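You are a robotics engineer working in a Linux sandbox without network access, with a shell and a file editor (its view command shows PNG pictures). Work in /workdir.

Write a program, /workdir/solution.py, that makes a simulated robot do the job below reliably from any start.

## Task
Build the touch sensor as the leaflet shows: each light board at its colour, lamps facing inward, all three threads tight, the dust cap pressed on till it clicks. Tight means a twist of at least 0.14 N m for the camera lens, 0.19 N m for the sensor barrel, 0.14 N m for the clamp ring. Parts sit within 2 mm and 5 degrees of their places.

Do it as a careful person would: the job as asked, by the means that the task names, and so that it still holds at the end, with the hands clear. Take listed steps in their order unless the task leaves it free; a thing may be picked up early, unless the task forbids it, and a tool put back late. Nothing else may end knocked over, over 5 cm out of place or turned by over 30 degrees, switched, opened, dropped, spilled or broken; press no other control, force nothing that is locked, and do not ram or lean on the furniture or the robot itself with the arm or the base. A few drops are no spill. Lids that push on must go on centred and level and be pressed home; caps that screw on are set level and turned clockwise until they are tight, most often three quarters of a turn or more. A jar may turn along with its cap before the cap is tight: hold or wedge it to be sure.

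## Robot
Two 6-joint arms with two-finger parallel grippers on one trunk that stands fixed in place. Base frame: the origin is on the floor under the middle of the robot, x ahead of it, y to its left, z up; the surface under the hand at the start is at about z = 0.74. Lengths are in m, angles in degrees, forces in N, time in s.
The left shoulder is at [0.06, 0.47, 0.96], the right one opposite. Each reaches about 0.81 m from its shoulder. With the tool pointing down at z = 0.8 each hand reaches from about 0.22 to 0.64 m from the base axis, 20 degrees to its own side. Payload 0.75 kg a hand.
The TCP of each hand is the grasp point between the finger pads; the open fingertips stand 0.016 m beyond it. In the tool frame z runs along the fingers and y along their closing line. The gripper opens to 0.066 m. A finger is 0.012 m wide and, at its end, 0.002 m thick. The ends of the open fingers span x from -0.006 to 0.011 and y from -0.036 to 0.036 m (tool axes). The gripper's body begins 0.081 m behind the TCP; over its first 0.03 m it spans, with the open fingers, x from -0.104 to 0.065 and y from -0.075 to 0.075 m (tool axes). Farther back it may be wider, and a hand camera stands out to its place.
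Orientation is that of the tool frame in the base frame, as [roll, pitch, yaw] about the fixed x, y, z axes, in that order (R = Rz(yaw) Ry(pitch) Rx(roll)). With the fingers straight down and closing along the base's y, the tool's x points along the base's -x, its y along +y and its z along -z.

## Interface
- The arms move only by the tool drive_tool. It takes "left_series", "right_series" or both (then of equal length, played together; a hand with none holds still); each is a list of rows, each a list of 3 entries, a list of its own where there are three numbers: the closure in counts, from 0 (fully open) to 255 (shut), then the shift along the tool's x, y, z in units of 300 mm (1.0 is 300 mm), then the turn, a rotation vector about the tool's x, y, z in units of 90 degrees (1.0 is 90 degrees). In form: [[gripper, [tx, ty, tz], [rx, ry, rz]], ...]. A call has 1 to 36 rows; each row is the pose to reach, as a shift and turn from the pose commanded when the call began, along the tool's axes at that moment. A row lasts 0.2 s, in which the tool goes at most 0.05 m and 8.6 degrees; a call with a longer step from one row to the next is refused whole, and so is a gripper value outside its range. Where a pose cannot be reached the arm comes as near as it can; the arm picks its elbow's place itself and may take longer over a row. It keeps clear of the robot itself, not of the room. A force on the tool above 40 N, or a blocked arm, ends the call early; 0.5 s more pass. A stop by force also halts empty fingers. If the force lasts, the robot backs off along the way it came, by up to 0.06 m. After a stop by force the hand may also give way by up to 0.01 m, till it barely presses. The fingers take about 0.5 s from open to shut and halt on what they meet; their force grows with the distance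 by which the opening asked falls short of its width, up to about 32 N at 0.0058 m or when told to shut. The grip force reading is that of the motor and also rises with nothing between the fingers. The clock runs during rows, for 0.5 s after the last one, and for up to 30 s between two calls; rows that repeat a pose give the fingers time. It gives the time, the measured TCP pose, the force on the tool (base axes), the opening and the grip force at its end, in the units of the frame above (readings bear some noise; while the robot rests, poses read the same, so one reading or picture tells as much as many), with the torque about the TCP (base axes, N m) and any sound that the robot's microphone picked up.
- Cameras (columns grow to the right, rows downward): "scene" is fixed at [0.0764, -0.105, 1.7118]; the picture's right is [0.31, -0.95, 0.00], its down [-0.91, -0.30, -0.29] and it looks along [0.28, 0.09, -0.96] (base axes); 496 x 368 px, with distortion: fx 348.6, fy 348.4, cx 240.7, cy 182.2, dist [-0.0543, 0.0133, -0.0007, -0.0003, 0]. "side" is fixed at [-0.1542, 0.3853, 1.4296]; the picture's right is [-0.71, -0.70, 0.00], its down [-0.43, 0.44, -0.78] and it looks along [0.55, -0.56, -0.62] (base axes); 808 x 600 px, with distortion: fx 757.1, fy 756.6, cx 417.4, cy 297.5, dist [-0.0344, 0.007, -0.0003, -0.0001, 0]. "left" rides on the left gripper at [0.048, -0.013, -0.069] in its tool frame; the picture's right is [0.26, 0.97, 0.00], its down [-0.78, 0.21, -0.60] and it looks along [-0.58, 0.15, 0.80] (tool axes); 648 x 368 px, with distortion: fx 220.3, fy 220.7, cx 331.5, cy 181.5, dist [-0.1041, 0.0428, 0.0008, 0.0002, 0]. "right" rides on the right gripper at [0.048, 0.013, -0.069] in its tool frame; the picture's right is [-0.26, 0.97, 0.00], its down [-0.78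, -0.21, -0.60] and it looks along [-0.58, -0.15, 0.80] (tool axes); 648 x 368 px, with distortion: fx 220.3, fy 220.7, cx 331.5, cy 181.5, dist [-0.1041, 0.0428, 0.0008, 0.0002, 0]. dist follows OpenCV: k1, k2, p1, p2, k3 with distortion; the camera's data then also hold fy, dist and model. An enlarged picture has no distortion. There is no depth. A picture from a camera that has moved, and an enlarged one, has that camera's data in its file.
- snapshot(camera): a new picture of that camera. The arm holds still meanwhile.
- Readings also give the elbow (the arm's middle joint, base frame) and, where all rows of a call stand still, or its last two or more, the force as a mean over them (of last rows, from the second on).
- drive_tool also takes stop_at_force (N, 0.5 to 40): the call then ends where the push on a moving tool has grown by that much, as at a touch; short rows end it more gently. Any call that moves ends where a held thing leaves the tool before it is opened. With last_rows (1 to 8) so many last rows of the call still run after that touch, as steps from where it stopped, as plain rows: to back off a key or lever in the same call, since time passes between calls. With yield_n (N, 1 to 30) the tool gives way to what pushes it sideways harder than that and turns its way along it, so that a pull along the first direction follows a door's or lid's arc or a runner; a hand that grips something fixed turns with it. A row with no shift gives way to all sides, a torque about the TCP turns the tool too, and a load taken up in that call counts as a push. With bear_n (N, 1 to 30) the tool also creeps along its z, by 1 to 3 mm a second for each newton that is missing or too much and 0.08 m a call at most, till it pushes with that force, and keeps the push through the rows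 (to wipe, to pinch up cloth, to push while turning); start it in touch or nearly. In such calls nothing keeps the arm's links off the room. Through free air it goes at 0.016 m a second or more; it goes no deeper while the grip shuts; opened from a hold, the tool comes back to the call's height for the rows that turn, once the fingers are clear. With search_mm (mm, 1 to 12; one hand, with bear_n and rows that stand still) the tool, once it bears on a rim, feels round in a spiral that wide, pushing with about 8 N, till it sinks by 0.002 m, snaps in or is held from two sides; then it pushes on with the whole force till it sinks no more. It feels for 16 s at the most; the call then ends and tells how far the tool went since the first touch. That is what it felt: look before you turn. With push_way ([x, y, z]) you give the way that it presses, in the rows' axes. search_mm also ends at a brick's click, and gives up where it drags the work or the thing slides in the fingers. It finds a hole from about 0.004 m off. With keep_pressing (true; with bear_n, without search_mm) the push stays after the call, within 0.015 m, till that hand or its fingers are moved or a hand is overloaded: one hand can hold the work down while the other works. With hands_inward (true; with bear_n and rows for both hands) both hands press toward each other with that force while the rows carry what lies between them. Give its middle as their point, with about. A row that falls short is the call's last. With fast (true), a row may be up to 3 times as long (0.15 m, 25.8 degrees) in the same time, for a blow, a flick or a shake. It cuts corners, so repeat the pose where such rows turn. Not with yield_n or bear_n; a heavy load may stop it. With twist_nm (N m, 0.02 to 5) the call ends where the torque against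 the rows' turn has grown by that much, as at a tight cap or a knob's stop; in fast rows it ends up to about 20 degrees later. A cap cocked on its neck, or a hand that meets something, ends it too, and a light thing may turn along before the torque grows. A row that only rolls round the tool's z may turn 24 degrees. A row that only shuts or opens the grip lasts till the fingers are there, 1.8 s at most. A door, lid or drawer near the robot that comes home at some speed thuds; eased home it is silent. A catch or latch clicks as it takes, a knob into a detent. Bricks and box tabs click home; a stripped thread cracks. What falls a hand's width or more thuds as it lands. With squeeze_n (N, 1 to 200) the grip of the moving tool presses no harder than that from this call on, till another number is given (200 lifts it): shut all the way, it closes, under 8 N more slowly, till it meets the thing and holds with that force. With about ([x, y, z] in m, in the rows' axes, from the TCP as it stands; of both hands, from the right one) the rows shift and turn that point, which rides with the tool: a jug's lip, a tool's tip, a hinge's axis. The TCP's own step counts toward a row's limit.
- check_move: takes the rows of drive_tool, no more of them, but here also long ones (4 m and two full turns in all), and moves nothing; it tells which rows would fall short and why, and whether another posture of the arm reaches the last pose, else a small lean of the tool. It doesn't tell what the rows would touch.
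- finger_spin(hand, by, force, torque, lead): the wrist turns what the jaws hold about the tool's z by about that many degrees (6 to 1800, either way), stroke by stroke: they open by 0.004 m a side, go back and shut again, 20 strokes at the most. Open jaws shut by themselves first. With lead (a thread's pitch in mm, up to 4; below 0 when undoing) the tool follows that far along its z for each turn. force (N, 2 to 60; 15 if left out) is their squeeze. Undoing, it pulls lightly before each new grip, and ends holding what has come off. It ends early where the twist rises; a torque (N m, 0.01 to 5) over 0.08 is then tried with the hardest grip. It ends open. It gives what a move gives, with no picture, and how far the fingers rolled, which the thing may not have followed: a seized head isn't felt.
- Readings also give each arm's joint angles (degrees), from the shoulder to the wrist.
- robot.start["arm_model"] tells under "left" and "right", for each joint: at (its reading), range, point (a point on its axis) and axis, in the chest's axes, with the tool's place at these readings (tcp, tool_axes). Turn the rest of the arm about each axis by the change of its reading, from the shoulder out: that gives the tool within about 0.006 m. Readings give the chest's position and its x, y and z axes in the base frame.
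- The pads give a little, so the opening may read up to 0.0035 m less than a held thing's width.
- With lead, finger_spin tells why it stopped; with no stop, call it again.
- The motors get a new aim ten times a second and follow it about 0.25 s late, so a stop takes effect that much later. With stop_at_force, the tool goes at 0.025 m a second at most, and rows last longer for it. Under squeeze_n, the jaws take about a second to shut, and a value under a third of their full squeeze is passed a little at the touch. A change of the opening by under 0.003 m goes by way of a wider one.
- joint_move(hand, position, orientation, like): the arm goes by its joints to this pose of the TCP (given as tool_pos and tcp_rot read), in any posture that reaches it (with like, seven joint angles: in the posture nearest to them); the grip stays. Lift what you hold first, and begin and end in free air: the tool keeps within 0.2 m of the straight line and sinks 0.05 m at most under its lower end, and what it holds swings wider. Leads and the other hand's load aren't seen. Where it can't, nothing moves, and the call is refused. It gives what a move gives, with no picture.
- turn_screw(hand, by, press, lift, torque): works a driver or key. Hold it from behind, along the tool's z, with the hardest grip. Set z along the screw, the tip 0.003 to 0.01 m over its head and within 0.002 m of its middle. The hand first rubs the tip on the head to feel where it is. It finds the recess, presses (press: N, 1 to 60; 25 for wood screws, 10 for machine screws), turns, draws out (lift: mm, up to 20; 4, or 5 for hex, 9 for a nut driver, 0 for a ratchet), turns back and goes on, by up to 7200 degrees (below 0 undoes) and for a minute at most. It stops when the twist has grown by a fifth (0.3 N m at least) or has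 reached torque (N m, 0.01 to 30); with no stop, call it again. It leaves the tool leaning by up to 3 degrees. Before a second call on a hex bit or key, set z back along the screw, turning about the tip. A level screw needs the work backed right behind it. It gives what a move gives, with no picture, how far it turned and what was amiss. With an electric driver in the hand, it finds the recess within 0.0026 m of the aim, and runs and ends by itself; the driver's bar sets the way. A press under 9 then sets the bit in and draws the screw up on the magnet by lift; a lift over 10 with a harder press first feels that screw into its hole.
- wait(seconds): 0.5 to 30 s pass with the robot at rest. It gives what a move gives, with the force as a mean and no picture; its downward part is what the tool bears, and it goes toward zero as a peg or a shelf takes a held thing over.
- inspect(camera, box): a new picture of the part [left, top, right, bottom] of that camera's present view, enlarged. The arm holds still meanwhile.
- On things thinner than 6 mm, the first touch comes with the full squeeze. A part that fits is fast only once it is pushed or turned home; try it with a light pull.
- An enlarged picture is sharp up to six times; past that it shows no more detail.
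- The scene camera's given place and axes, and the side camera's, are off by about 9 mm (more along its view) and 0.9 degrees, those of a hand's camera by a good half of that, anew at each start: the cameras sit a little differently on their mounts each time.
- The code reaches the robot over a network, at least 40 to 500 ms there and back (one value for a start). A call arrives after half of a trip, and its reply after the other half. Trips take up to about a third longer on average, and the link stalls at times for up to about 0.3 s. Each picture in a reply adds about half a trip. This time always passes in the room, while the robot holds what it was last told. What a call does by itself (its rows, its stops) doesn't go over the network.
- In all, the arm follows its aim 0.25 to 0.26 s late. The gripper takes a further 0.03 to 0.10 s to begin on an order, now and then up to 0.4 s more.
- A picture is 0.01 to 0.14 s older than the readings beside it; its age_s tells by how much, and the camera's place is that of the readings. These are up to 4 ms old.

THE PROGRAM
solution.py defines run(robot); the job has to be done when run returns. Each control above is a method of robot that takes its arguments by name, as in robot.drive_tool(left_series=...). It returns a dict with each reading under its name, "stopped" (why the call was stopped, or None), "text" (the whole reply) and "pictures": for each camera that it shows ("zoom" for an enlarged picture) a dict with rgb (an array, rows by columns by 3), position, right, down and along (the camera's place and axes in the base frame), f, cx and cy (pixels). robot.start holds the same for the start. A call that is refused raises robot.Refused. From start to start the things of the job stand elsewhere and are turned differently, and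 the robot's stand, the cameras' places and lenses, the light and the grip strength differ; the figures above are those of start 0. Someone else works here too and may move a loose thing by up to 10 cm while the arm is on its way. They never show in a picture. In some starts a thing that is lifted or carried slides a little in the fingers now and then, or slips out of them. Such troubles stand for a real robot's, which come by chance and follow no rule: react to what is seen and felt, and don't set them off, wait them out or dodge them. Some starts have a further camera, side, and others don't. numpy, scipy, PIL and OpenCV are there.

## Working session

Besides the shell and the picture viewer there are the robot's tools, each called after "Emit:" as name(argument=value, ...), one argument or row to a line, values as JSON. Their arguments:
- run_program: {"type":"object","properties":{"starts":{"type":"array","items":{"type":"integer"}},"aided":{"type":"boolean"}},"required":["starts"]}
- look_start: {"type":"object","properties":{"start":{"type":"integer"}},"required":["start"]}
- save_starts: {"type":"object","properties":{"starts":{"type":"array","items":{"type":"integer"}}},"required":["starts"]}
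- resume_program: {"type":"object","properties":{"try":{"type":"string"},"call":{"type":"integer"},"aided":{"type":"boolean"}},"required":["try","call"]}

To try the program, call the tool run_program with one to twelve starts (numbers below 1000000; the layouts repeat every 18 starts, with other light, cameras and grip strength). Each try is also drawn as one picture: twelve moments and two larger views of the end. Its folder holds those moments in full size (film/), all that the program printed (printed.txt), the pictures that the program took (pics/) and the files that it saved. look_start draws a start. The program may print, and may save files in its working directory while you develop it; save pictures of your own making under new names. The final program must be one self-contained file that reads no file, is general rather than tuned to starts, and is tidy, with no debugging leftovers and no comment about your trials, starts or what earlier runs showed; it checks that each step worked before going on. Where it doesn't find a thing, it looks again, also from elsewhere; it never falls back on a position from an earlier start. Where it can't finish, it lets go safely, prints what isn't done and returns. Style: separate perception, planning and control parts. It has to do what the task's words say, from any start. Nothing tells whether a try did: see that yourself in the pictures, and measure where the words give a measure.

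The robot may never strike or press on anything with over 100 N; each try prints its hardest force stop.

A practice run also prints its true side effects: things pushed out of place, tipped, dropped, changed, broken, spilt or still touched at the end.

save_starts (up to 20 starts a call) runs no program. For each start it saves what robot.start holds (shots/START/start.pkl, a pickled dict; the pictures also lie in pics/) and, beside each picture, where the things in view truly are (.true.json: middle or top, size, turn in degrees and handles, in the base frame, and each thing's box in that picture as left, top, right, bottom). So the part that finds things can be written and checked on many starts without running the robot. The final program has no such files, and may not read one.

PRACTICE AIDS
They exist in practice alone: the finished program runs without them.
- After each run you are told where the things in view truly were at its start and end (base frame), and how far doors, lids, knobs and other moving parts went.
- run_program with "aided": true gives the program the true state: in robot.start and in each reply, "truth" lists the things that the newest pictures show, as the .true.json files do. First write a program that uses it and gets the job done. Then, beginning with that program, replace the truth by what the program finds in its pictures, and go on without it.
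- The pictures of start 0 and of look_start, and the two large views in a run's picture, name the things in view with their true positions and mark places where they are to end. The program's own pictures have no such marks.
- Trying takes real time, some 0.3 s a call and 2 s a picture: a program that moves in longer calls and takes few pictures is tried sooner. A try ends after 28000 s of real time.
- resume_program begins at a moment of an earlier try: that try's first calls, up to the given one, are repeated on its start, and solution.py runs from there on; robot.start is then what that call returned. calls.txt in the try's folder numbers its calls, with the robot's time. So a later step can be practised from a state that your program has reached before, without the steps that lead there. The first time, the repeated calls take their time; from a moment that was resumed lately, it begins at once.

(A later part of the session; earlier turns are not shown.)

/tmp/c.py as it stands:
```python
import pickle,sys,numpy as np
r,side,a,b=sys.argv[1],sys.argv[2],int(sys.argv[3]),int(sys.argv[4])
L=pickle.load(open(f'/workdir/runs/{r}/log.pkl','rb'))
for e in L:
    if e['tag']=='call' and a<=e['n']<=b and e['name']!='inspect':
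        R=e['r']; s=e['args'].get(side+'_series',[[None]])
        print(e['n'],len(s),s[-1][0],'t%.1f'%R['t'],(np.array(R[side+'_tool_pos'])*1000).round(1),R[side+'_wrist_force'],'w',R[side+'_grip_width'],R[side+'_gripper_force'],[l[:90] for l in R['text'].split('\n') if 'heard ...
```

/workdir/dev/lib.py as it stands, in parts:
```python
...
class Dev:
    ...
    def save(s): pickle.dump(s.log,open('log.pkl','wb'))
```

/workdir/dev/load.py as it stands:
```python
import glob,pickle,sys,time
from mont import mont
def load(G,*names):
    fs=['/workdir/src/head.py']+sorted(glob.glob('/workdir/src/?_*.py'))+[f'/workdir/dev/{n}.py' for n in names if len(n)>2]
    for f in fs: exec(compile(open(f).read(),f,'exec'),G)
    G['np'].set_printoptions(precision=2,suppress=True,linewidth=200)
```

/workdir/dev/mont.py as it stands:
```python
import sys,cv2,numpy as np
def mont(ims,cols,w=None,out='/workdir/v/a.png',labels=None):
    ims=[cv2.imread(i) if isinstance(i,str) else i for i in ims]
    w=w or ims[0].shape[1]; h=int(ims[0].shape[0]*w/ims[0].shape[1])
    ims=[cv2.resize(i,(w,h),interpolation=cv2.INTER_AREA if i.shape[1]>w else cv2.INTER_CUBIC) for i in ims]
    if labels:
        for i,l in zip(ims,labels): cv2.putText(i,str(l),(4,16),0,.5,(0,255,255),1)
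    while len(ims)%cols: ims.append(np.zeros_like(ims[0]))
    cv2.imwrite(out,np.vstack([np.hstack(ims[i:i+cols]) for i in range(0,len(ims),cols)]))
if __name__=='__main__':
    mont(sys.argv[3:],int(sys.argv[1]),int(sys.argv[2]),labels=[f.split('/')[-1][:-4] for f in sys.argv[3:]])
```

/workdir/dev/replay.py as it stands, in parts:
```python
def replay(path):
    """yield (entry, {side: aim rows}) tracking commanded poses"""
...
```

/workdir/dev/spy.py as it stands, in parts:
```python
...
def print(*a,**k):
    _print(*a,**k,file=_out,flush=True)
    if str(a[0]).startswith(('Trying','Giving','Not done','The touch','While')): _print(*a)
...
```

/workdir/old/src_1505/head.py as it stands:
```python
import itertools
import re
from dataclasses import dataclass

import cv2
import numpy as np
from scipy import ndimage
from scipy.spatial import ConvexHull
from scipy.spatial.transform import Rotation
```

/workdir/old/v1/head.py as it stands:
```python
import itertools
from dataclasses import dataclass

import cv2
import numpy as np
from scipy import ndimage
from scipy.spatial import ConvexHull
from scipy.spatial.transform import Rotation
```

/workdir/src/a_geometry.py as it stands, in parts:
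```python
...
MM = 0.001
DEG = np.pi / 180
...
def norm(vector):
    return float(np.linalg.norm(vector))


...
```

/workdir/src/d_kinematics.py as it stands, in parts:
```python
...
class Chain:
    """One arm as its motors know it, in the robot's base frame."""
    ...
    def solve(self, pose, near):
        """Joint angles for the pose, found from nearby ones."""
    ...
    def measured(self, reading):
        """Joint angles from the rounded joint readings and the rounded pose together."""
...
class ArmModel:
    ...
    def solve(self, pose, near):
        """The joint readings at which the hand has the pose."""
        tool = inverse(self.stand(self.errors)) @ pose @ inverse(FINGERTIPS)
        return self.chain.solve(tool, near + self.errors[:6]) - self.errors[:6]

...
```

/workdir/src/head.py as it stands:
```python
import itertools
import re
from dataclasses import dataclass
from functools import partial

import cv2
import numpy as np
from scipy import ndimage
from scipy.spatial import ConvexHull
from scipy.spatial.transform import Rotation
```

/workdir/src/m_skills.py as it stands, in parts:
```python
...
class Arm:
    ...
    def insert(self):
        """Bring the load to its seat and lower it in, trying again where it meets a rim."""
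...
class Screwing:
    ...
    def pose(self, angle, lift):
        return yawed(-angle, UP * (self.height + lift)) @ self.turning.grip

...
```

```bash
cd /workdir; cat src/c_vision.py src/c_vision2.py
```

```text
# ======================================================================
# Perception: fitting shapes to pictures
# ======================================================================
class View:
    """A picture without distortion."""

    def __init__(self, picture):
        self.raw = picture["rgb"].astype(np.float32)
        self.rgb = cv2.GaussianBlur(self.raw, (0, 0), 0.7)
        self.focal = picture["f"]
        self.centre = np.array([picture["cx"], picture["cy"]])
        self.size = np.array(self.rgb.shape[1::-1])
        self.pose = camera_pose(picture)
        detail = self.rgb - cv2.GaussianBlur(self.rgb, (0, 0), 2.0)
        self.grain = max(0.5, 1.5 * float(np.median(np.linalg.norm(detail, axis=2))))

    def pixels(self, points):
        return self.centre + self.focal * points[..., :2] / np.maximum(points[..., 2:], 1e-3)

    def holds(self, pixels, margin=2):
        return ((pixels > margin) & (pixels < self.size - 1 - margin)).all(axis=-1)

    def normals(self, points, directions):
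        """Unit normals, in the picture, of edges through the points."""
        along = self.pixels(points + directions * 1e-5) - self.pixels(points)
        along /= np.linalg.norm(along, axis=-1, keepdims=True) + 1e-12
        return np.stack([along[..., 1], -along[..., 0]], axis=-1)

    def edge_field(self, blur):
        """Per pixel, the edge's doubled angle as a vector, of length near 1 on a clear edge."""
        smooth = cv2.GaussianBlur(self.rgb, (0, 0), 0.5 + blur / 2)
        dx, dy = (cv2.Sobel(smooth, cv2.CV_32F, *order, scale=1 / 8) for order in ((1, 0), (0, 1)))
        xx, yy, xy = (dx * dx).sum(axis=2), (dy * dy).sum(axis=2), (dx * dy).sum(axis=2)
        floor = (1.5 + self.grain) ** 2 / (1 + blur / 2) ** 2
        return np.dstack([xx - yy, 2 * xy]) / (xx + yy + floor)[..., None]

    def edge_candidates(self, pixels, normals, reach, keep=4):
        """Offsets along the normals and strengths (0 to 1) of the clearest edges within reach."""
        offsets = np.arange(-reach - 1.5, reach + 1.51, 0.5)
        along = normals[:, ::-1] * [1, -1]
        across = pixels[:, None] + offsets[None, :, None] * normals[:, None]
        profile = sum(sample(self.rgb, across + k * along[:, None], cv2.INTER_CUBIC)
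                      for k in (-2, 0, 2)) / 3
        slope = np.linalg.norm(profile[:, 2:] - profile[:, :-2], axis=2)
        before, here, after = slope[:, :-2], slope[:, 1:-1], slope[:, 2:]
        clear = np.where((here >= before) & (here > after), np.maximum(here - 1.2 * self.grain, 0), 0)
        where = offsets[2:-2] + 0.25 * (before - after) / np.minimum(before - 2 * here + after, -1e-6)
        best = np.argsort(-clear, axis=1)[:, :keep]
        clear = np.take_along_axis(clear, best, axis=1)
        where = np.where(clear > 0, np.take_along_axis(where, best, axis=1), 0)
        share = np.sqrt(clear / (clear[:, :1] + 1e-6))
        return where, share * clear / (clear + 1.5 + self.grain)


def camera_pose(picture):
    axes = np.c_[picture["right"], picture["down"], picture["along"]]
    return frame(picture["position"], Rotation.from_matrix(axes).as_matrix())


def sample(image, pixels, how=cv2.INTER_LINEAR):
    """The image's values at a two-dimensional array of pixels."""
    return cv2.remap(image, np.ascontiguousarray(pixels, np.float32), None, how)


@dataclass
class Fit(Estimate):
    """A shape's pose in a camera's frame; support is the share of its edges that were found."""
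    support: float
    count: int

    @property
    def merit(self):
        return self.support * min(1.0, self.count / 40)


def refine(view, shape, guess, covariance, blockers=(), reaches=(6, 3, 2), start=None):
    """Pull the shape's edges onto those of the picture, held back by the guess's covariance."""
    pose = guess if start is None else start
    belief = information = np.linalg.inv(covariance)
    for reach in reaches:
        edges = shape.seen_edges(pose, blockers)
        points = apply(pose, edges[:, :3])
        inside = view.holds(view.pixels(points), reach + 3)
        if inside.sum() < 12:
            return Fit(guess, covariance, 0.0, 0)
        points, edges = points[inside], edges[inside]
        normals = view.normals(points, edges[:, 3:] @ pose[:3, :3].T)
        where, strength = view.edge_candidates(view.pixels(points), normals, reach)
        push = np.c_[normals, -(normals * points[:, :2]).sum(axis=1) / points[:, 2]]
        push *= view.focal / points[:, 2:]
        jacobian = np.c_[push, np.cross(points - pose[:3, 3], push)]
        strayed, step = difference(pose, guess), np.zeros(6)
        for width in np.geomspace(reach * 0.6, max(0.6, reach * 0.25), 6):
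            miss = where - (jacobian @ step)[:, None]
            weight = strength * np.exp(-0.5 * (miss / width) ** 2)
            total = weight.sum(axis=1)
            target = (weight * where).sum(axis=1) / (total + 1e-9)
            trust = total / (total + 0.2) / max(1.0, width) ** 2
            information = belief + jacobian.T @ (jacobian * trust[:, None])
            step = np.linalg.solve(information, jacobian.T @ (trust * target) - belief @ strayed)
        pose = nudged(pose, step)
    found = (np.minimum(2 * strength, 1) * np.exp(-0.5 * (miss / 0.7) ** 2)).max(axis=1)
    return Fit(pose, np.linalg.inv(information), float(found.mean()), len(found))


def best_shifts(view, shape, pose, shifts, field, blockers=()):
    """How well the shape's edges agree with the picture's for each shift of the pose."""
    edges = shape.seen_edges(pose, blockers)
    edges = edges[::max(1, len(edges) // 120)]
    if len(edges) < 8:
        return np.zeros(len(shifts))
    points = apply(pose, edges[:, :3])
    nx, ny = view.normals(points, edges[:, 3:] @ pose[:3, :3].T).T
    doubled = np.c_[nx * nx - ny * ny, 2 * nx * ny]
    scores = [(sample(field, view.pixels(points[None] + some[:, None])) * doubled).sum(axis=2).mean(axis=1)
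              for some in np.array_split(shifts, 1 + len(shifts) // 4000)]
    return np.concatenate(scores)


def search(view, shape, guess, covariance, blockers=(), turns=(np.zeros(3),), tries=4):
    """Fits of the shape, best first, from a search over the shifts that the covariance allows."""
    ray = unit(guess[:3, 3])
    pixel = guess[2, 3] / view.focal
    sideways = unit(np.cross(ray, [0, 1, 0]))
    axes = np.c_[sideways, np.cross(ray, sideways), ray]
    local = axes.T @ covariance[:3, :3] @ axes
    extent = 2.5 * np.sqrt(np.diag(local)[:2])
    stride = max(1.5 * pixel, extent.max() / 30)
    grid = np.stack(np.meshgrid(*(np.arange(-int(e / stride), int(e / stride) + 1) * stride
                                  for e in extent)), axis=-1).reshape(-1, 2)
    flat = np.linalg.inv(local[:2, :2])
    grid = grid[((grid @ flat) * grid).sum(axis=1) < 2.6 ** 2]
    slope = flat @ local[:2, 2]
    depth = np.sqrt(max(local[2, 2] - slope @ local[:2, 2], 0))
    levels = min(3, int(2 * depth / (0.03 * guess[2, 3])))
    shifts = np.vstack([np.c_[grid, grid @ slope + d]
                        for d in np.arange(-levels, levels + 1) * 2 * depth / max(levels, 1)]) @ axes.T
    field = view.edge_field(stride / pixel)
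    starts = []
    for turn in turns:
        pose = nudged(guess, np.r_[0, 0, 0, turn])
        scores = best_shifts(view, shape, pose, shifts, field, blockers)
        for _ in range(tries):
            best = int(scores.argmax())
            starts.append((scores[best], shifted(pose, shifts[best])))
            scores[np.linalg.norm(shifts - shifts[best], axis=1) < 4 * stride] = -2
    starts.sort(key=lambda start: -start[0])
    reach = int(np.clip(2 * stride / pixel, 5, 10))
    fits = [refine(view, shape, guess, covariance, blockers, (reach, reach, 4, 3, 2), pose)
            for _, pose in starts[:tries]]
    return sorted(fits, key=lambda fit: -fit.merit)


def enlarged(robot, camera, centre=None, radius=None):
    """A picture that just holds a ball, given in the camera's frame, or else the whole view."""
    lens = robot.start["pictures"][camera]
    size = np.array(lens["rgb"].shape[1::-1], float)
    middle, half = size / 2, size / 2
    if centre is not None:
        flat = centre[:2] / max(centre[2], 1e-3)
        square = min(flat @ flat, 2.5)
        bend = 1 + lens["dist"][0] * square + lens["dist"][1] * square ** 2 if "dist" in lens else 1
        height = lens["f"] * radius / max(centre[2], radius) * np.sqrt(1 + square)
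        half = size * np.clip(height / size[1], 1 / 12, 1 / 2)
        middle = np.clip(np.array([lens["cx"], lens["cy"]]) + lens["f"] * bend * flat, half, size - half)
    box = np.r_[np.floor(middle - half), np.ceil(middle + half)].clip(0, np.tile(size, 2))
    return View(robot.inspect(camera=camera, box=box.astype(int).tolist())["pictures"]["zoom"])
# ======================================================================
# Perception: the whole table, from the scene camera
# ======================================================================
TABLE_HEIGHT = 0.74
NEAR_CORNER, FAR_CORNER = np.array([0.22, -0.46]), np.array([0.82, 0.5])


def table_tiles(robot, camera):
    """Enlarged pictures of a fixed camera that together show the table."""
    to_camera = inverse(camera_pose(robot.start["pictures"][camera]))
    spots = itertools.product((0.35, 0.62), (-0.34, -0.11, 0.12, 0.35), (TABLE_HEIGHT,))
    return [enlarged(robot, camera, apply(to_camera, spot), 0.19) for spot in spots]


def seen_from_above(tiles):
    """One picture, straight down at a millimetre a pixel, from views that share their place."""
    eye = tiles[0].pose[:3, 3]
    xs, ys = (np.arange(far, near, -MM) for near, far in zip(NEAR_CORNER, FAR_CORNER))
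    ground = np.stack(np.meshgrid(xs, ys, [TABLE_HEIGHT], indexing="ij"), axis=-1)[:, :, 0]
    total, weights = np.zeros(ground.shape), np.full(ground.shape[:2], 1e-6)
    for tile in tiles:
        pixels = tile.pixels(apply(inverse(tile.pose), ground))
        weight = np.clip(np.minimum(pixels, tile.size - 1 - pixels).min(axis=-1) - 2, 0, 60)
        total += weight[..., None] * sample(tile.raw, pixels, cv2.INTER_CUBIC)
        weights += weight
    cy, cx = (FAR_CORNER - eye[:2]) / MM
    return View({"rgb": total / weights[..., None], "position": eye, "right": (0, -1, 0), "down": (-1, 0, 0),
                 "along": -UP, "f": (eye[2] - TABLE_HEIGHT) / MM, "cx": cx, "cy": cy})


@dataclass
class Face:
    """The top of a thing: a rounded rectangle, perhaps with a hole (mm), and its tint with its leeway."""
    half: tuple
    radius: float
    hole: float
    height: float
    tint: tuple
    leeway: tuple

    def outside(self, yaw, pitch):
        """A square of pixels, with each one's distance in mm from the face's rim and from its middle."""
        steps = np.arange(0, norm(self.half) + self.radius + 16, pitch)
        steps = np.r_[steps[:0:-1], -steps] * MM
        points = np.stack(np.meshgrid(steps, steps, [0], indexing="ij"), axis=-1)[:, :, 0]
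        rim = Block(yawed(yaw), np.array(self.half) * MM, self.radius * MM, 1.0).distance(points)
        return rim / MM, np.linalg.norm(points, axis=-1) / MM


FACES = {
    BASE: Face((45, 48), 0, 31, 7.5, (0.43, 0.11, 0.11), (0.2, 0.08, 0.08)),
    RACK: Face((18, 65), 0, 0, 15.6, (-0.26, 0.35, -0.17), (0.25, 0.1, 0.12)),
    MODULE: Face((0, 0), 9, 0, 14, (-0.95, 0.12, 0.15), (0.4, 0.2, 0.2)),
    LENS: Face((0, 0), 7.5, 0, 9, (-1.1, 0.03, 0.25), (0.5, 0.25, 0.3)),
    DIFFUSER: Face((0, 0), 12.5, 9, 12, (0.42, 0.12, 0.07), (0.25, 0.08, 0.08)),
    BARREL: Face((0, 0), 27.5, 22, 39, (0.12, 0.09, 0.1), (0.4, 0.07, 0.07)),
    WINDOW: Face((0, 0), 20, 0, 12, (0.06, -0.015, 0.07), (0.3, 0.08, 0.03)),
    DOME: Face((0, 0), 19, 0, 9, (0.1, 0.4, 0.1), (0.25, 0.12, 0.1)),
    CLAMP: Face((0, 0), 28, 20, 18, (0.08, 0.27, -0.65), (0.4, 0.15, 0.3)),
    CAP: Face((0, 0), 20, 0, 17, (-0.02, 0.27, -0.9), (0.25, 0.15, 0.3)),
}
BOARD_TINTS = {"red": (0.8, 0.0), "green": (-0.4, -0.3), "blue": (-0.3, 0.6)}
RACK_SLOTS = [frame(np.array([0, y, 6.5]) * MM) for y in (-48, 0, 48)]


class Overview:
    """The table from above; poses are in the robot's frame.

    A tint is brightness, redness and blueness as logarithms, measured against the table's colour.
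    """

    PITCH = 2

    def __init__(self, tiles):
        self.view = seen_from_above(tiles)
        self.to_camera = inverse(self.view.pose)
        rgb = np.maximum(self.view.rgb, 0) + 4
        middle = rgb[170:520, 200:800].reshape(-1, 3)
        red, green, blue = np.log(rgb / np.median(middle[middle.min(axis=1) > 20], axis=0)).transpose(2, 0, 1)
        self.tints = np.dstack([(red + green + blue) / 3, red - green, blue - green])
        self.bare = self.likeness((-0.1, 0, 0), (0.35, 0.06, 0.05))
        self.edges = self.view.edge_field(2)[::self.PITCH, ::self.PITCH]

    def likeness(self, tint, leeway):
        coarse = cv2.GaussianBlur(self.tints, (0, 0), 0.8)[::self.PITCH, ::self.PITCH]
        return np.exp(-0.5 * (((coarse - tint) / leeway) ** 2).sum(axis=2))

    def under(self, row, column, height=0.0):
        """The point of the table beneath what a coarse pixel shows at that height."""
        eye, seen = self.view.pose[:3, 3], FAR_CORNER - np.array([row, column]) * self.PITCH * MM
        return np.r_[seen + (eye[:2] - seen) * height / (eye[2] - TABLE_HEIGHT), TABLE_HEIGHT]

    def tint_at(self, points):
        return sample(self.tints, self.view.pixels(apply(self.to_camera, points))[None])[0]

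    def patches(self, face, count):
        """The patches that best match a face and have bare table around them: score and position."""
        like, scores = self.likeness(face.tint, face.leeway), []
        for yaw in np.arange(0, 180, 10) * DEG if any(face.half) else (0,):
            rim, middle = face.outside(yaw, self.PITCH)
            on, around = (rim <= 0) & (middle >= face.hole), (rim > 5) & (rim < 14)
            within = middle < face.hole - 3 if 0 < face.hole < face.radius else np.zeros_like(on)
            kernel = on / on.sum() - around / around.sum() - 0.5 * within / max(within.sum(), 1)
            score = cv2.filter2D(like, -1, kernel) + 0.6 * cv2.filter2D(self.bare, -1, around / around.sum())
            down, across = np.gradient(rim / self.PITCH)
            border = np.abs(rim - 2) < 1.5
            for i, doubled in enumerate((across ** 2 - down ** 2, 2 * across * down)):
                score += 0.4 * cv2.filter2D(self.edges[..., i].copy(), -1, doubled * border / border.sum())
            scores.append(score)
        scores = np.max(scores, axis=0)
        for _ in range(count):
            row, column = np.unravel_index(scores.argmax(), scores.shape)
            yield scores[row, column], self.under(row, column, face.height * MM)
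            cv2.circle(scores, (int(column), int(row)), int((min(face.half) + face.radius + 8) / self.PITCH), -1, -1)

    def candidates(self, shape, sides):
        """Where a thing may stand: score (about 2 where it is sure) and pose, the best first."""
        turns = [UP * yaw for yaw in np.arange(0, 360 / sides, 6) * DEG] if sides else [np.zeros(3)]
        covariance = spread(np.array([4, 4, 1]) * MM, np.array([0.3, 0.3, 500]) * DEG)
        found = []
        for score, position in self.patches(FACES[shape], 4):
            guess = Estimate(frame(position), covariance).within(self.to_camera)
            fit = search(self.view, shape, guess.pose, guess.covariance, turns=turns, tries=3)[0]
            pose = self.view.pose @ fit.pose
            found.append((score + fit.support, yawed(heading(pose[:3, 0]), np.r_[pose[:2, 3], TABLE_HEIGHT])))
        return sorted(found, key=lambda candidate: -candidate[0])

    def base_facing(self, pose):
        """The base's pose, turned so that the coloured marks lie at their slots."""
        def misfit(turned):
            marks = apply(turned, [(level(yaw) * 34.5 + UP * 8) * MM for yaw in SLOT_YAWS.values()])
            return norm(self.tint_at(marks)[:, 1:] - [BOARD_TINTS[colour] for colour in SLOT_YAWS])
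        return min((pose @ yawed(quarter * 90 * DEG) for quarter in range(4)), key=misfit)

    def rack_facing(self, pose):
        """The rack's pose, turned so that its dark screws lie behind the boards."""
        screws = np.array([(11.9, -24, 16.7), (11.9, 24, 16.7)]) * MM
        return min((pose, pose @ yawed(np.pi)), key=lambda turned: self.tint_at(apply(turned, screws))[:, 1].sum())

    def boards(self, rack, colours):
        """The slot of the rack in which the board of each colour stands."""
        points = np.array(list(itertools.product((-1.5, 0, 1.5), (-6, -2, 2, 6), (14, 19, 29)))) * MM
        misfits = []
        for slot in RACK_SLOTS:
            tints = self.tint_at(apply(rack @ slot, points))[:, 1:]
            misfits.append([np.percentile(np.linalg.norm(tints - BOARD_TINTS[c], axis=1), 25) for c in colours])
        order = min(itertools.permutations(range(3), len(colours)),
                    key=lambda slots: sum(misfits[slot][i] for i, slot in enumerate(slots)))
        print("  boards", order, np.round(misfits, 2).tolist())  #D
        return {colour: rack @ RACK_SLOTS[slot] for colour, slot in zip(colours, order)}

    def clutter(self, known):
        """Heights, on the coarse pixels, of what else stands on the table: as high as it is wide."""
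        free = cv2.morphologyEx((self.bare > 0.3).astype(np.uint8), cv2.MORPH_OPEN, np.ones((3, 3)))
        _, labels, sizes, _ = cv2.connectedComponentsWithStats(free)
        free = (labels == 1 + sizes[1:, cv2.CC_STAT_AREA].argmax()).astype(np.uint8)
        table = cv2.fillConvexPoly(np.zeros_like(free), cv2.convexHull(cv2.findNonZero(free)), 1)
        table_and_beyond = np.maximum.accumulate(table[::-1])[::-1]
        for thing in known:
            pixels = self.view.pixels(apply(self.to_camera, thing.corners(4 * MM))) / self.PITCH
            cv2.fillConvexPoly(free, cv2.convexHull(pixels.round().astype(np.int32)), 1)
        taken = (1 - free) * table_and_beyond
        depth = cv2.distanceTransform(taken, cv2.DIST_L2, cv2.DIST_MASK_PRECISE) * self.PITCH * MM
        size = cv2.dilate(depth, cv2.getStructuringElement(cv2.MORPH_ELLIPSE, (21, 21)))
        return np.minimum(4 * depth, 2 * size) * (size > 5 * MM)


class Relief:
    """An obstacle made of heights over the coarse pixels of an overview."""

    CELL = 2 * Overview.PITCH * MM

    def __init__(self, heights, to_robot):
        self.to_robot = to_robot
        levels = np.arange(0, 0.36, self.CELL)
        free = levels >= np.minimum(heights[::2, ::2, None], 0.27)
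        self.field = ndimage.distance_transform_edt(free, sampling=self.CELL).astype(np.float32)

    def distance(self, points):
        x, y, z = np.moveaxis(apply(self.to_robot, points), -1, 0)
        cells = np.array([FAR_CORNER[0] - x, FAR_CORNER[1] - y, z - TABLE_HEIGHT]) / self.CELL
        return ndimage.map_coordinates(self.field, cells.reshape(3, -1), order=1, mode="nearest").reshape(np.shape(x))
```

```bash
cd /workdir; grep -h "Trying" runs/03[3-9]*/out.txt runs/04*/out.txt | sort | uniq -c | sort -rn | head -30; grep -l "is not in the fingers" runs/*/out.txt; echo; grep -B12 -A14 "diffuser ring is not seen" runs/041_start23/out.txt | cut -c1-140
```

```text
     21 Trying again: the dust cap has not clicked home.
     12 Trying again: the camera lens does not get tight.
      8 Trying again: the fingers did not close on the blue light board.
      7 Trying again: the fingers did not close on the clear window.
      7 Trying again: the blue light board is not on its seat.
      4 Trying again: the red light board is not on its seat.
      4 Trying again: the fingers have lost the clamp ring.
      4 Trying again: the clamp ring does not get tight.
      4 Trying again: the blue light board is not where it was.
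      2 Trying again: the fingers are held up on their way down.
      2 Trying again: the clear window is not seen in the fingers.
      2 Trying again: the clear window is not on its seat.
      1 Trying again: the red light board has swung too far in the fingers.
      1 Trying again: the green light board is not on its seat.
      1 Trying again: the fingers have lost the camera lens.
      1 Trying again: the diffuser ring is not where it was.
      1 Trying again: the diffuser ring is not seen in the fingers.
      1 Trying again: the clear window is not where it was.
      1 Trying again: the camera lens is not where it was.
      1 Trying again: the blue light board is not seen in the fingers.
      1 Trying again: the blue light board has swung too far in the fingers.
runs/031_start8/out.txt

   see#206 diffuser ring 0.92 127 [-0.1  0.1  0.1][ 0. -0. -0.]
  at grip [ 0.6 -1.8  0.6][-0.4 -0.2  0.1]
  gripped 25.1 17.9
  travel#214 left [ 0.3 -0.2  1. ][-0.2 -0.2 -0.1] [50.  46.3 64.1  1.7 49.3 -3.7]
   see#216 base 0.88 267 [0.2 0.1 0.1][0.1 0.1 0. ]
   see#217 diffuser ring held 0.82 117 [ 0.3  0.1 -0.1][ 0.2  0.1 -0. ]
   sunk#218 to 52.7 [-0.8  0.8 53.2][ 0. -0. -0.]
   lined up#222 [ 1.4 -0.5  5.3][-0.1 -0.2  0.1]
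   inside#225 [ 0.5 -0.9 -3.5][-0.7 -0.7  0.1]
   sunk#226 to 37.4 [ 0.6 -1.2 41.1][-0.3 -0.3 -0.3]
   see#231 diffuser ring held 0.22 107 [ 0.6 -0.2 -0.6][ 1.1 13.8 -0.7]
   see#232 diffuser ring held 0.22 105 [ 0.5 -0.1 -0.4][ 0.6 13.6 -0.4]
Trying again: the diffuser ring is not seen in the fingers.
  travel#234 left [ 2.7 -1.3  2.1][-0.3 -0.4  0.1] [ 32.1  27.6 109.6  -7.   60.5 159.1]
PLACE diffuser ring l20 c0.3 t 456
  travel#243 left [ 0.6 -0.8  1.6][-0.2 -0.2 -0.1] [ 39.3  20.9 122.4 -26.6  43.6 122.6]
   see#244 diffuser ring 0.80 127 [-0.4  0.8  0.7][0.6 0.4 0. ]
   see#245 diffuser ring 0.88 127 [-0.1  0.2  0. ][ 0.  -0.1 -0. ]
  at grip [-0.6 -0.9 -0.1][-0.2  0.1  0.2]
  gripped 24.4 18.1
  travel#253 left [ 0.1  1.7 -1.3][ 0.1  0.2 -0.2] [50.  46.4 64.3  1.6 49.3 -3.8]
   see#255 base 0.87 268 [0.1 0.1 0.1][0.1 0.1 0. ]
   see#256 diffuser ring held 0.85 112 [ 1.1  0.1 -0.4][ 0.1  0.1 -0. ]
   sunk#257 to 52.7 [ 0.4 -0.3 53.3][ 0.  -0.   0.2]
   lined up#257 [ 0.4 -0.3  5.1][ 0.  -0.   0.2]
   inside#258 [-0.4  0.6 -0.1][0.2 0.1 0.2]
   sunk#259 to 37.4 [-1.3  1.4 37.5][0.2 0.1 0.1]
```

```bash
cd /workdir; grep -B8 -A8 "lost the camera lens" runs/041_start33/out.txt | cut -c1-140; grep -B5 -A2 "lost the clamp" runs/041_start28/out.txt | cut -c1-140; grep SCREW runs/041_start28/out.txt; grep -h -A22 PHANTOMS runs/041_start{23,31}/out.txt | cut -c1-120 | grep -v travel
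```

```text
   regrip [-0.4  0.4  0.3][0.  0.1 0. ]
   stroke#187 1155 twist 0.38 w 14.9 [-0.8  0.2 -1. ][-0.1  0.1  0.6] 
   regrip [-0.5  0.   0.7][ 0.   0.1 -0.4]
   wound -0.06 [ 0.2 -1.7  1.3][-0.   0.1 -0.1]
   wound 0.14 [ 0.9 -2.8  3.3][-0.1  0.   0. ]
   wound 0.10 [ 1.2 -2.1  6.3][ 0.3 -0.  -0.2]
   wound 0.13 [ 1.8 -1.6  9.9][ 0.6 -0.  -0. ]
   wound 0.11 [ 2.1 -1.  11.9][ 1.  -0.5 -0.2]
Trying again: the fingers have lost the camera lens.
   see#201 base 0.90 256 [ 0.2 -0.   0.1][-0.   0.1 -0. ]
   see#202 camera lens 0.70 88 [-0.3 -0.1  0.5][-0.7 -0.2 -0. ]
  INSPECT camera lens [ 0.3 -0.1  0.5][ 0.7 -0.2 -0. ] TRUTH [448.   0.] z [36. 48.] yaw -153.0 tilt 0
  travel#203 right [ 0.  -0.9  0.8][-0.3  0.1 -0.1] [ 43.7  54.6  51.2  24.   64.2 -77.3]
   see#204 base 0.86 298 [-0.   0.1 -0.1][ 0.1 -0.1 -0. ]
   regrip [-0.7 -0.5 -0. ][ 0.1  0.2 -0.2]
   stroke#216 1200 twist 0.33 w 14.9 [-1.4  0.4 -0.3][-0.1 -0.1  0.3] 
   regrip [-0.5 -0.7  0.4][0.1 0.2 0.1]
   wound 0.08 [-1.8 -2.   1.3][ 0.1 -0.2 -0.2]
   wound 0.24 [-3.  -1.9  2.6][ 0.1 -0.2 -0. ]
   wound 0.22 [-2.5 -2.5  6.9][-0.1 -0.3  0. ]
   wound 0.28 [-1.8 -2.7 11.1][-0.4 -0.5 -0. ]
   wound 0.22 [-0.4 -3.1 16.3][-0.4 -0.8 -0.1]
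Trying again: the fingers have lost the clamp ring.
   see#787 base 0.85 31 [ 0.2 -0.2 -0.4][-0.7 -0.3 -0.1]
   see#788 clamp ring 0.80 110 [ 0.  -0.   0.1][-0.  -0.1  0. ]
--
   wound 0.16 [-3.5 -0.2  0.5][0.3 0.2 0.1]
   wound 0.28 [-2.8 -1.4  4.6][ 0.1 -0.   0.1]
   wound 0.20 [-2.3 -2.1  7.5][-0.1 -0.6 -0. ]
   wound 0.21 [-1.9 -2.  11. ][-0.3 -0.8 -0.1]
   wound 0.27 [-0.8 -2.2 15.3][-0.3 -1.3 -0.3]
Trying again: the fingers have lost the clamp ring.
   see#816 base 0.90 37 [ 0.2  0.1 -0.3][-0.5 -0.1 -0.1]
   see#817 clamp ring 0.79 112 [0.1 0.2 0.1][-0.  -0.1  0. ]
--
   wound -0.13 [-3.1 -1.3  0.8][ 0.2  0.  -0.1]
   wound 0.19 [-2.7 -1.1  3.8][ 0.2 -0.1 -0.3]
   wound 0.18 [-2.5 -1.7  6.7][ 0.  -0.3  0.1]
   wound 0.21 [-2.  -2.1 11. ][-0.2 -0.6 -0.1]
   wound 0.23 [-1.9 -3.3 14.8][-0.4 -0.8 -0.1]
Trying again: the fingers have lost the clamp ring.
   see#839 base 0.84 35 [-0.2 -0.2 -0.2][-0.3 -0.1 -0.1]
   see#840 clamp ring 0.81 117 [-0.2 -0.   0.2][ 0.  -0.1  0. ]
--
   wound 0.16 [-2.2 -1.6  2.2][ 0.2 -0.3 -0.3]
   wound 0.17 [-2.7 -1.4  3.8][ 0.1 -0.4 -0. ]
   wound 0.17 [-2.5 -2.1  7.7][-0.1 -0.6 -0.2]
   wound 0.21 [-2.  -2.4 11.6][-0.3 -0.8 -0.3]
   wound 0.22 [-0.8 -2.5 15.5][-0.1 -1.1  0.1]
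Trying again: the fingers have lost the clamp ring.
   see#870 base 0.88 35 [ 0.  -0.  -0.4][-0.7 -0.1 -0.3]
   see#871 clamp ring 0.81 115 [-0.1  0.2  0.1][-0.  -0.1  0. ]
SCREW camera lens left lean 40 sweep 100 t 201
SCREW sensor barrel left lean 40 sweep 100 t 911
SCREW clamp ring left lean 40 sweep 100 t 1312
PHANTOMS
  boards (1, 0, 2) [[1.03, 0.46, 0.78], [1.02, 0.46, 0.78], [1.03, 0.47, 0.78]]
  boards (1, 0, 2) [[1.06, 0.46, 0.8], [1.07, 0.47, 0.79], [1.09, 0.48, 0.78]]
  boards (1, 0, 2) [[0.96, 0.47, 0.75], [0.95, 0.48, 0.75], [0.96, 0.49, 0.74]]
--
PHANTOMS
  boards (0, 1, 2) [[1.04, 0.46, 0.79], [1.06, 0.47, 0.79], [1.07, 0.48, 0.78]]
  found camera module 1.77 [374.3 -49.1   0. ]
  boards (1, 0, 2) [[1.09, 0.47, 0.79], [1.08, 0.47, 0.8], [1.09, 0.48, 0.79]]
  found camera module 1.67 [-206.6  116.6    0. ]
  boards (0, 2, 1) [[1.12, 0.49, 0.79], [1.16, 0.51, 0.8], [1.13, 0.5, 0.79]]
  boards (1, 0, 2) [[0.96, 0.48, 0.74], [0.95, 0.49, 0.74], [0.97, 0.49, 0.74]]
```

```bash
cd /workdir; grep -B14 -A12 "is not in the fingers" runs/031_start8/out.txt | cut -c1-140 | head -60; echo; grep -h "held" runs/041_start*/out.txt | grep "see#" | awk '{n=$2" "$3; for(i=4;i<=NF;i++) if($i=="held"){print n, $(i+1)}}' | sed 's/ held//' | awk '{k=$1; a[k]=a[k]" "$NF} END{for(k in a) print k, a[k]}' | while read k r; do echo $k $(echo $r | tr ' ' '\n' | sort -n | head -14 | tr '\n' ' ') n=$(echo $r | wc -w); done
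```

```text
   regrip [0.8 1.4 4.3][ 0.9 -0.  -0.2]
   stroke#862 1200 twist 0.44 lag5 -1.1 w 56.9 [3.3 0.3 3.1][-0.2 -0.6  0.6] 
   see#867 base 0.91 42 [-0.4 -0.1  0. ][-0.2 -0.2  0.1]
   see#868 sensor barrel 0.81 201 [-0.4  0.   0.2][ 0.1 -0.1 -0. ]
  INSPECT sensor barrel [0.3 0.3 0.2][-0.1 -0.  -0. ] TRUTH [498.   0.] z [16. 58.] yaw 70.0 tilt 0
KEEP place clear window call 868
PLACE clear window r30 c0.9 t 1907
  travel#869 right [-5.7  1.5 -2.9][0.2 0.3 0. ] [ 64.8  51.1  66.8 -28.6  47.2  68.4]
   see#870 clear window 0.64 152 [-0.   0.2 -0.3][ 0. -0. -0.]
   see#871 clear window 0.67 152 [-0.1 -0.  -0. ][ 0.  -0.1 -0. ]
  at grip [-0.7 -1.4 -0. ][-0.1 -0.  -0.3]
  gripped 44.3 19.3
   STOPPED stopped in row 13 (right hand): the held thing left the tool; the commanded pose is now the measured one
  travel#876 right [-20.    8.2  -0.6][-0.9  1.4 -3.4] [49.6 46.5 64.  -5.5 41.6 15.6]
Trying again: the clear window is not in the fingers.
  travel#883 right [ 0.  -0.7  1.6][-0.3 -0.1 -0.1] [-29.4 -12.3 111.    3.1  81.1 -12.6]
  boards () [[], [], []]
  found dust cap 2.66 [  23.3 -160.4    0. ]
  found gel dome 2.46 [-128.3 -237.4    0. ]
  found clamp ring 2.46 [51.5 98.8  0. ]
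  found clear window 2.05 [-151.   44.    0.]
PLACE clear window r30 c0.9 t 1938
  travel#892 right [-0.4  2.2 -1.4][-0.  -0.1  0. ] [ 50.9  51.   66.8  37.6  52.8 -86.7]
   see#893 clear window 0.73 152 [ 0.1 -0.2 -0.3][-0.1 -0.   0. ]
   see#894 clear window 0.74 152 [-0. -0. -0.][-0.1 -0.   0. ]
  at grip [-0.3  1.8  0.5][ 0.4 -0.1 -0.2]
  gripped 44.3 18.3

camera 0.53 0.57 0.58 0.58 0.58 0.59 0.59 0.59 0.60 0.60 0.61 0.62 0.62 0.62 n=60
diffuser 0.22 0.22 0.72 0.76 0.76 0.76 0.77 0.79 0.80 0.80 0.81 0.82 0.82 0.82 n=31
red 0.71 0.73 0.73 0.74 0.76 0.77 0.77 0.78 0.79 0.79 0.79 0.79 0.80 0.80 n=43
clear 0.48 0.55 0.55 0.59 0.59 0.59 0.59 0.61 0.61 0.63 0.63 0.63 0.64 0.64 n=27
sensor 0.73 0.73 0.76 0.78 0.79 0.79 0.80 0.81 0.81 0.81 0.81 0.82 0.82 0.83 n=26
dust 0.58 0.65 0.65 0.67 0.68 0.71 0.71 0.71 0.71 0.72 0.73 0.73 0.73 0.75 n=22
gel 0.54 0.60 0.61 0.63 0.63 0.63 0.65 0.67 0.67 0.68 0.68 0.70 0.70 0.70 n=23
clamp 0.70 0.71 0.76 0.76 0.77 0.77 0.78 0.78 0.78 0.79 0.79 0.79 0.80 0.82 n=23
green 0.56 0.63 0.71 0.73 0.74 0.75 0.75 0.76 0.76 0.78 0.79 0.80 0.81 0.81 n=38
blue 0.32 0.33 0.58 0.59 0.59 0.60 0.62 0.65 0.65 0.65 0.65 0.66 0.66 0.68 n=52
```

```bash
cd /workdir; cat /tmp/l.py; python3 /tmp/l.py 041_start26 left 305 314; python3 /tmp/c.py 041_start26 left 305 314; for s in 21 28 34; do awk '/^PLACE blue/{p++} p==1' runs/041_start$s/out.txt | grep -v "see#.* base" | sed -n '6,40p' | grep -v travel | cut -c1-120; done
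```

```text
import sys; sys.path.insert(0,'/workdir/dev')
from load import *
load(globals(),'replay')
r,side,a,b=sys.argv[1],sys.argv[2],int(sys.argv[3]),int(sys.argv[4])
s0,E=replay(f'/workdir/runs/{r}/log.pkl'); K=Chain(s0,side); P=Play(K); prev=None
for e in E:
    if e['tag']=='call' and e['name'] in('drive_tool','joint_move'):
        q=K.measured(e['r'])
        if a<=e['n']<=b:
            o=K.solve(e['aim'][side],q); print(e['n'],'q',(q/DEG).round(1),'dq',((q-prev)/DEG).round(1),'lag',((q-o)/DEG).round(2),'band2',(P.edges(q)[:,1]/DEG).round(2))
        prev=q
306 q [ 51.2  49.9  60.3 -11.6  42.9  31.4] dq [-1.   1.8 -1.3  3.6  0.  -2.6] lag [ 0.15  0.43 -0.    0.1   0.41 -0.05] band2 [0.28 3.08]
307 q [ 51.   51.   61.1 -11.7  41.1  31.5] dq [-0.2  1.1  0.7 -0.1 -1.7  0.1] lag [ 0.07  0.44  0.08  0.32  0.41 -0.4 ] band2 [0.28 3.08]
308 q [ 51.1  51.3  61.1 -12.2  40.9  32.1] dq [ 0.1  0.2  0.  -0.5 -0.2  0.6] lag [-0.14  0.51  0.67 -0.08  0.3   0.17] band2 [0.28 3.08]
309 q [ 51.1  51.3  60.9 -11.9  40.8  31.5] dq [ 0.   0.  -0.2  0.3 -0.1 -0.6] lag [ 0.06  1.18  0.64 -0.11  0.34 -0.03] band2 [0.28 3.08]
310 q [ 51.   51.3  61.  -12.2  40.9  31.9] dq [-0.   0.   0.1 -0.2  0.1  0.4] lag [ 0.12  2.09 -0.12 -0.04  0.41 -0.13] band2 [0.28 3.08]
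311 q [ 50.9  51.3  61.8 -11.8  40.3  31.6] dq [-0.2  0.   0.8  0.4 -0.6 -0.3] lag [-0.07  0.58  0.69  0.32 -0.19 -0.39] band2 [0.28 3.07]
313 q [50.4 61.4 36.7 -5.9 65.9 25.6] dq [ -0.4  10.  -25.1   5.9  25.6  -6. ] lag [ 0.18 -0.16  2.27 -0.08 -1.06  0.26] band2 [0.33 3.28]
306 12 255 t638.1 [482.8 -11.9 827.9] [3.3, -5.3, 6.3] w 0.002 18.7 
307 9 255 t640.8 [483.6  -9.9 813.6] [2.6, -4.3, 4.4] w 0.002 18.3 
308 4 255 t642.4 [483.3 -10.4 811.3] [-14.7, 19.5, 3.6] w 0.002 18.0 
309 4 255 t644.0 [483.5 -11.8 812.4] [-11.1, 13.4, -1.1] w 0.002 18.0 
310 4 255 t645.6 [483.9 -10.5 811.5] [4.7, -6.9, -0.9] w 0.002 18.1 
311 2 255 t646.8 [483.1  -7.9 806.8] [8.8, -12.8, 2.6] w 0.002 18.1 
313 22 255 t652.6 [484.9 -14.7 818.6] [-21.2, 25.6, -1.0] w 0.002 18.2 
  at grip [-1.   2.4 -0.7][0.7 0.4 0. ]
  gripped 3.0 18.2
   see#266 blue light board held 0.65 50 [-0.1  0.1 -0.6][ 0.3 -0.5  0.2]
   sunk#267 to 43.6 [-1.3  0.6 41.4][0.5 0.2 0. ]
   sunk#268 to 30.2 [ 1.2  0.2 30.8][-0.1 -0.3  0.2]
   lined up#269 [0.2 0.5 3.1][ 0.2  0.1 -0.1]
   see#273 blue light board held 0.85 50 [ 0.5  0.8 -0.6][-3.4  0.4  0.9]
   sunk#274 to 30.2 [-1.1  0.1 30.9][-0.2 -0.1  0.1]
   lined up#277 [-0.  -0.5  2.3][-0.2  0.2 -0.1]
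   inside#281 [-0.2  0.3 -0.3][ 0.  -0.  -0.5]
   see#282 blue light board held 0.80 39 [-0.2 -0.   0.8][-0.2  0.2  1. ]
   entered#282 [-0.1  0.4 -1.5][ 0.1 -0.2 -1.4]
   straighten [-0.4 -0.2  2.5][ 0.1  1.8 -1.4]
   see#288 blue light board 0.87 90 [-0.1  0.5  0.7][ 5.7 -3.5 -0.2]
  INSPECT blue light board [-0.4 -0.3  0.7][ 0.1  6.6 -0.2] TRUTH [439. -15.] z [18. 47.] yaw 150.0 tilt 7
   see#291 blue light board 0.94 66 [-0.1  0.6  0.4][ 5.1 -3.5  0. ]
  INSPECT blue light board [-0.5 -0.4  0.4][0.5 6.1 0. ] TRUTH [439. -15.] z [18. 47.] yaw 150.0 tilt 7
Trying again: the blue light board is not on its seat.
  gripped 2.0 20.5
   see#267 blue light board held 0.87 45 [-0.4 -0.1  0.6][ 0.4 -0.4  0.3]
   sunk#268 to 43.6 [ 0.  -0.  42.7][ 0.2 -0.   0.2]
   sunk#269 to 30.2 [ 0.9  0.4 31.3][ 0.  -0.1  0.1]
   lined up#270 [0.5 0.2 4.9][-0.1 -0.   0.1]
   inside#272 [-0.3  0.8  0.6][ 0.1 -0.1 -0.2]
   see#273 blue light board held 0.81 38 [0. 0. 0.][ 0.   0.1 -0.1]
   entered#273 [-0.2  0.5  0.5][-0.  -0.2 -0.1]
   straighten [-0.3 -0.3  4.6][ 0.2  1.7 -0.1]
   see#279 blue light board 0.79 90 [-1.1 -0.6  0.9][-2.5  3.4 -0.3]
  INSPECT blue light board [ 1.1 -0.7  0.9][-1.7 -3.8 -0.3] TRUTH [540.  36.] z [18. 47.] yaw 150.0 tilt 2
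   see#282 blue light board 0.96 58 [0.1 0.1 0.1][-2.1  1.   0.2]
  INSPECT blue light board [-0.2  0.   0.1][ 0.1 -2.3  0.2] TRUTH [540.  36.] z [18. 47.] yaw 150.0 tilt 2
Trying again: the blue light board is not on its seat.
  gripped 2.3 20.4
   see#264 blue light board held 0.74 68 [ 0.1 -0.1 -0.1][-0.2 -0.7  0.2]
   sunk#265 to 43.2 [-1.4 -2.4 44. ][-0.2  0.3  0.3]
   sunk#266 to 30.2 [ 1.5 -0.6 31.3][-0.2  0.2  0.2]
   lined up#270 [-1.5  0.4  3.7][0.3 0.1 0.1]
   see#275 blue light board held 0.60 69 [-1.3 -0.9  2.4][ 0.7 -0.5  0.5]
   sunk#276 to 30.2 [ 0.  -0.8 30.7][-0.2  0.   0.2]
   lined up#278 [-0.1  0.2  3.4][ 0.1 -0.  -0.2]
   inside#283 [ 0.1 -0.6  0.9][ 0.2 -0.  -0.1]
   see#284 blue light board held 0.66 57 [ 0.5 -0.2 -1.2][ 1.8  0.1 -0.1]
   entered#284 [-0.  -2.   2.4][ 1.4 -0.9  0.5]
   straighten [0.9 1.  6.5][0.1 3.2 0.5]
   see#286 blue light board held 0.59 47 [-0.9  0.1 -0.6][ 0.1 -1.6 -0. ]
   straighten [-0.1  0.6  5.8][-1.7  1.8  0.6]
   see#292 blue light board 0.84 90 [0.5 0.4 1.1][ 5.8 -2.9 -0.1]
  INSPECT blue light board [-0.6  0.2  1.1][-0.4  6.4 -0.1] TRUTH [439. -16.] z [18. 47.] yaw 150.0 tilt 7
   see#295 blue light board 0.95 72 [0.5 0.7 0.3][ 5.2 -3.4  0.2]
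  INSPECT blue light board [-0.8  0.1  0.3][0.3 6.2 0.2] TRUTH [439. -16.] z [18. 47.] yaw 150.0 tilt 7
Trying again: the blue light board is not on its seat.
```

```bash
cd /workdir; cat > /tmp/sl.py <<'E'
import sys; sys.path.insert(0,'/workdir/dev')
from load import *
load(globals(),'replay')
rows=[]
for r in sys.argv[1:]:
  s0,E=replay(f'{r}/log.pkl')
  for side in('left','right'):
    K=Chain(s0,side); prev=None
    for e in E:
      if e['tag']=='call' and e['name'] in('drive_tool','joint_move'):
        q=K.measured(e['r']); o=K.solve(e['aim'][side],q)
        if prev is not None and side+'_series' in e['args']:
            do=(o-prev[1])/DEG
            if do[1]>.25 and np.abs(np.delete(do,1)).max()<.03:
                rows.append(np.r_[do[1],(q-prev[0])/DEG,(K.pose(q)[:3,3]-K.pose(prev[0])[:3,3])/MM,(prev[0]-prev[1])[2]/DEG,len(e['args'][side+'_series'])])
        prev=q,o
R=np.array(rows); np.save('/tmp/sl.npy',R); print(len(R))
d=np.linalg.norm(R[:,7:9],axis=1)
for lo,hi in((.25,.6),(.6,1),(1,1.5),(1.5,2),(2,4)):
    m=(R[:,0]>=lo)&(R[:,0]<hi)
    if m.any(): print(lo,hi,m.sum(),'side mean %.1f p90 %.1f'%(d[m].mean(),np.percentile(d[m],90)),'dz mean %.1f p10 %.1f'%(R[m,9].mean(),np.percentile(R[m,9],10)),'dq',R[m,1:7].mean(0).round(2),'abs',np.abs(R[m,1:7]).mean(0).round(2))
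print(R[np.argsort(-d)[:8]].round(2))
E
python3 /tmp/sl.py runs/041_start{26,28,34,21,20,23}
```

```text
120
0.25 0.6 9 side mean 0.7 p90 1.6 dz mean -1.1 p10 -2.0 dq [-0.01  0.02  0.18 -0.07 -0.14 -0.03] abs [0.02 0.03 0.2  0.21 0.35 0.26]
0.6 1 10 side mean 0.5 p90 0.7 dz mean -0.5 p10 -1.4 dq [ 0.02  0.02  0.08 -0.06 -0.23 -0.01] abs [0.03 0.03 0.13 0.11 0.27 0.19]
1 1.5 11 side mean 0.9 p90 1.4 dz mean -1.3 p10 -2.8 dq [-0.01  0.    0.28 -0.17 -0.24  0.16] abs [0.03 0.03 0.28 0.26 0.27 0.26]
1.5 2 8 side mean 1.0 p90 1.8 dz mean -1.3 p10 -3.6 dq [-0.02  0.01  0.25  0.12 -0.28 -0.12] abs [0.08 0.03 0.25 0.23 0.28 0.25]
2 4 82 side mean 1.1 p90 2.0 dz mean -1.3 p10 -2.8 dq [ 0.01  0.01  0.25 -0.06 -0.21  0.05] abs [0.06 0.05 0.26 0.22 0.24 0.24]
[[ 2.23 -0.01 -0.    0.61 -0.01  0.06  0.41 -1.48  2.76 -3.39 -0.11  2.  ]
 [ 2.52 -0.22 -0.05  0.95  0.28 -0.62 -0.42 -0.32 -3.11 -4.21 -0.28  2.  ]
 [ 1.53 -0.19  0.02  0.82  0.37 -0.6  -0.26 -0.79  2.6  -4.7  -0.12  2.  ]
 [ 2.19 -0.26  0.01  0.38  0.26 -0.02 -0.83  0.59 -2.42 -1.89  0.33  2.  ]
 [ 2.63  0.08 -0.05  0.66 -0.23 -0.46  0.48 -1.56  1.54 -2.93 -0.22  2.  ]
 [ 2.62 -0.01  0.38  0.1  -0.13  0.16  0.07 -1.33 -1.72 -4.92 -0.35  2.  ]
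 [ 2.41  0.18  0.25  0.11  0.18 -0.25  0.19 -1.69  1.33 -3.03 -0.05  2.  ]
 [ 2.42  0.01 -0.02  0.62 -0.01 -0.45  0.18 -1.44  1.54 -2.49 -0.51  2.  ]]
```

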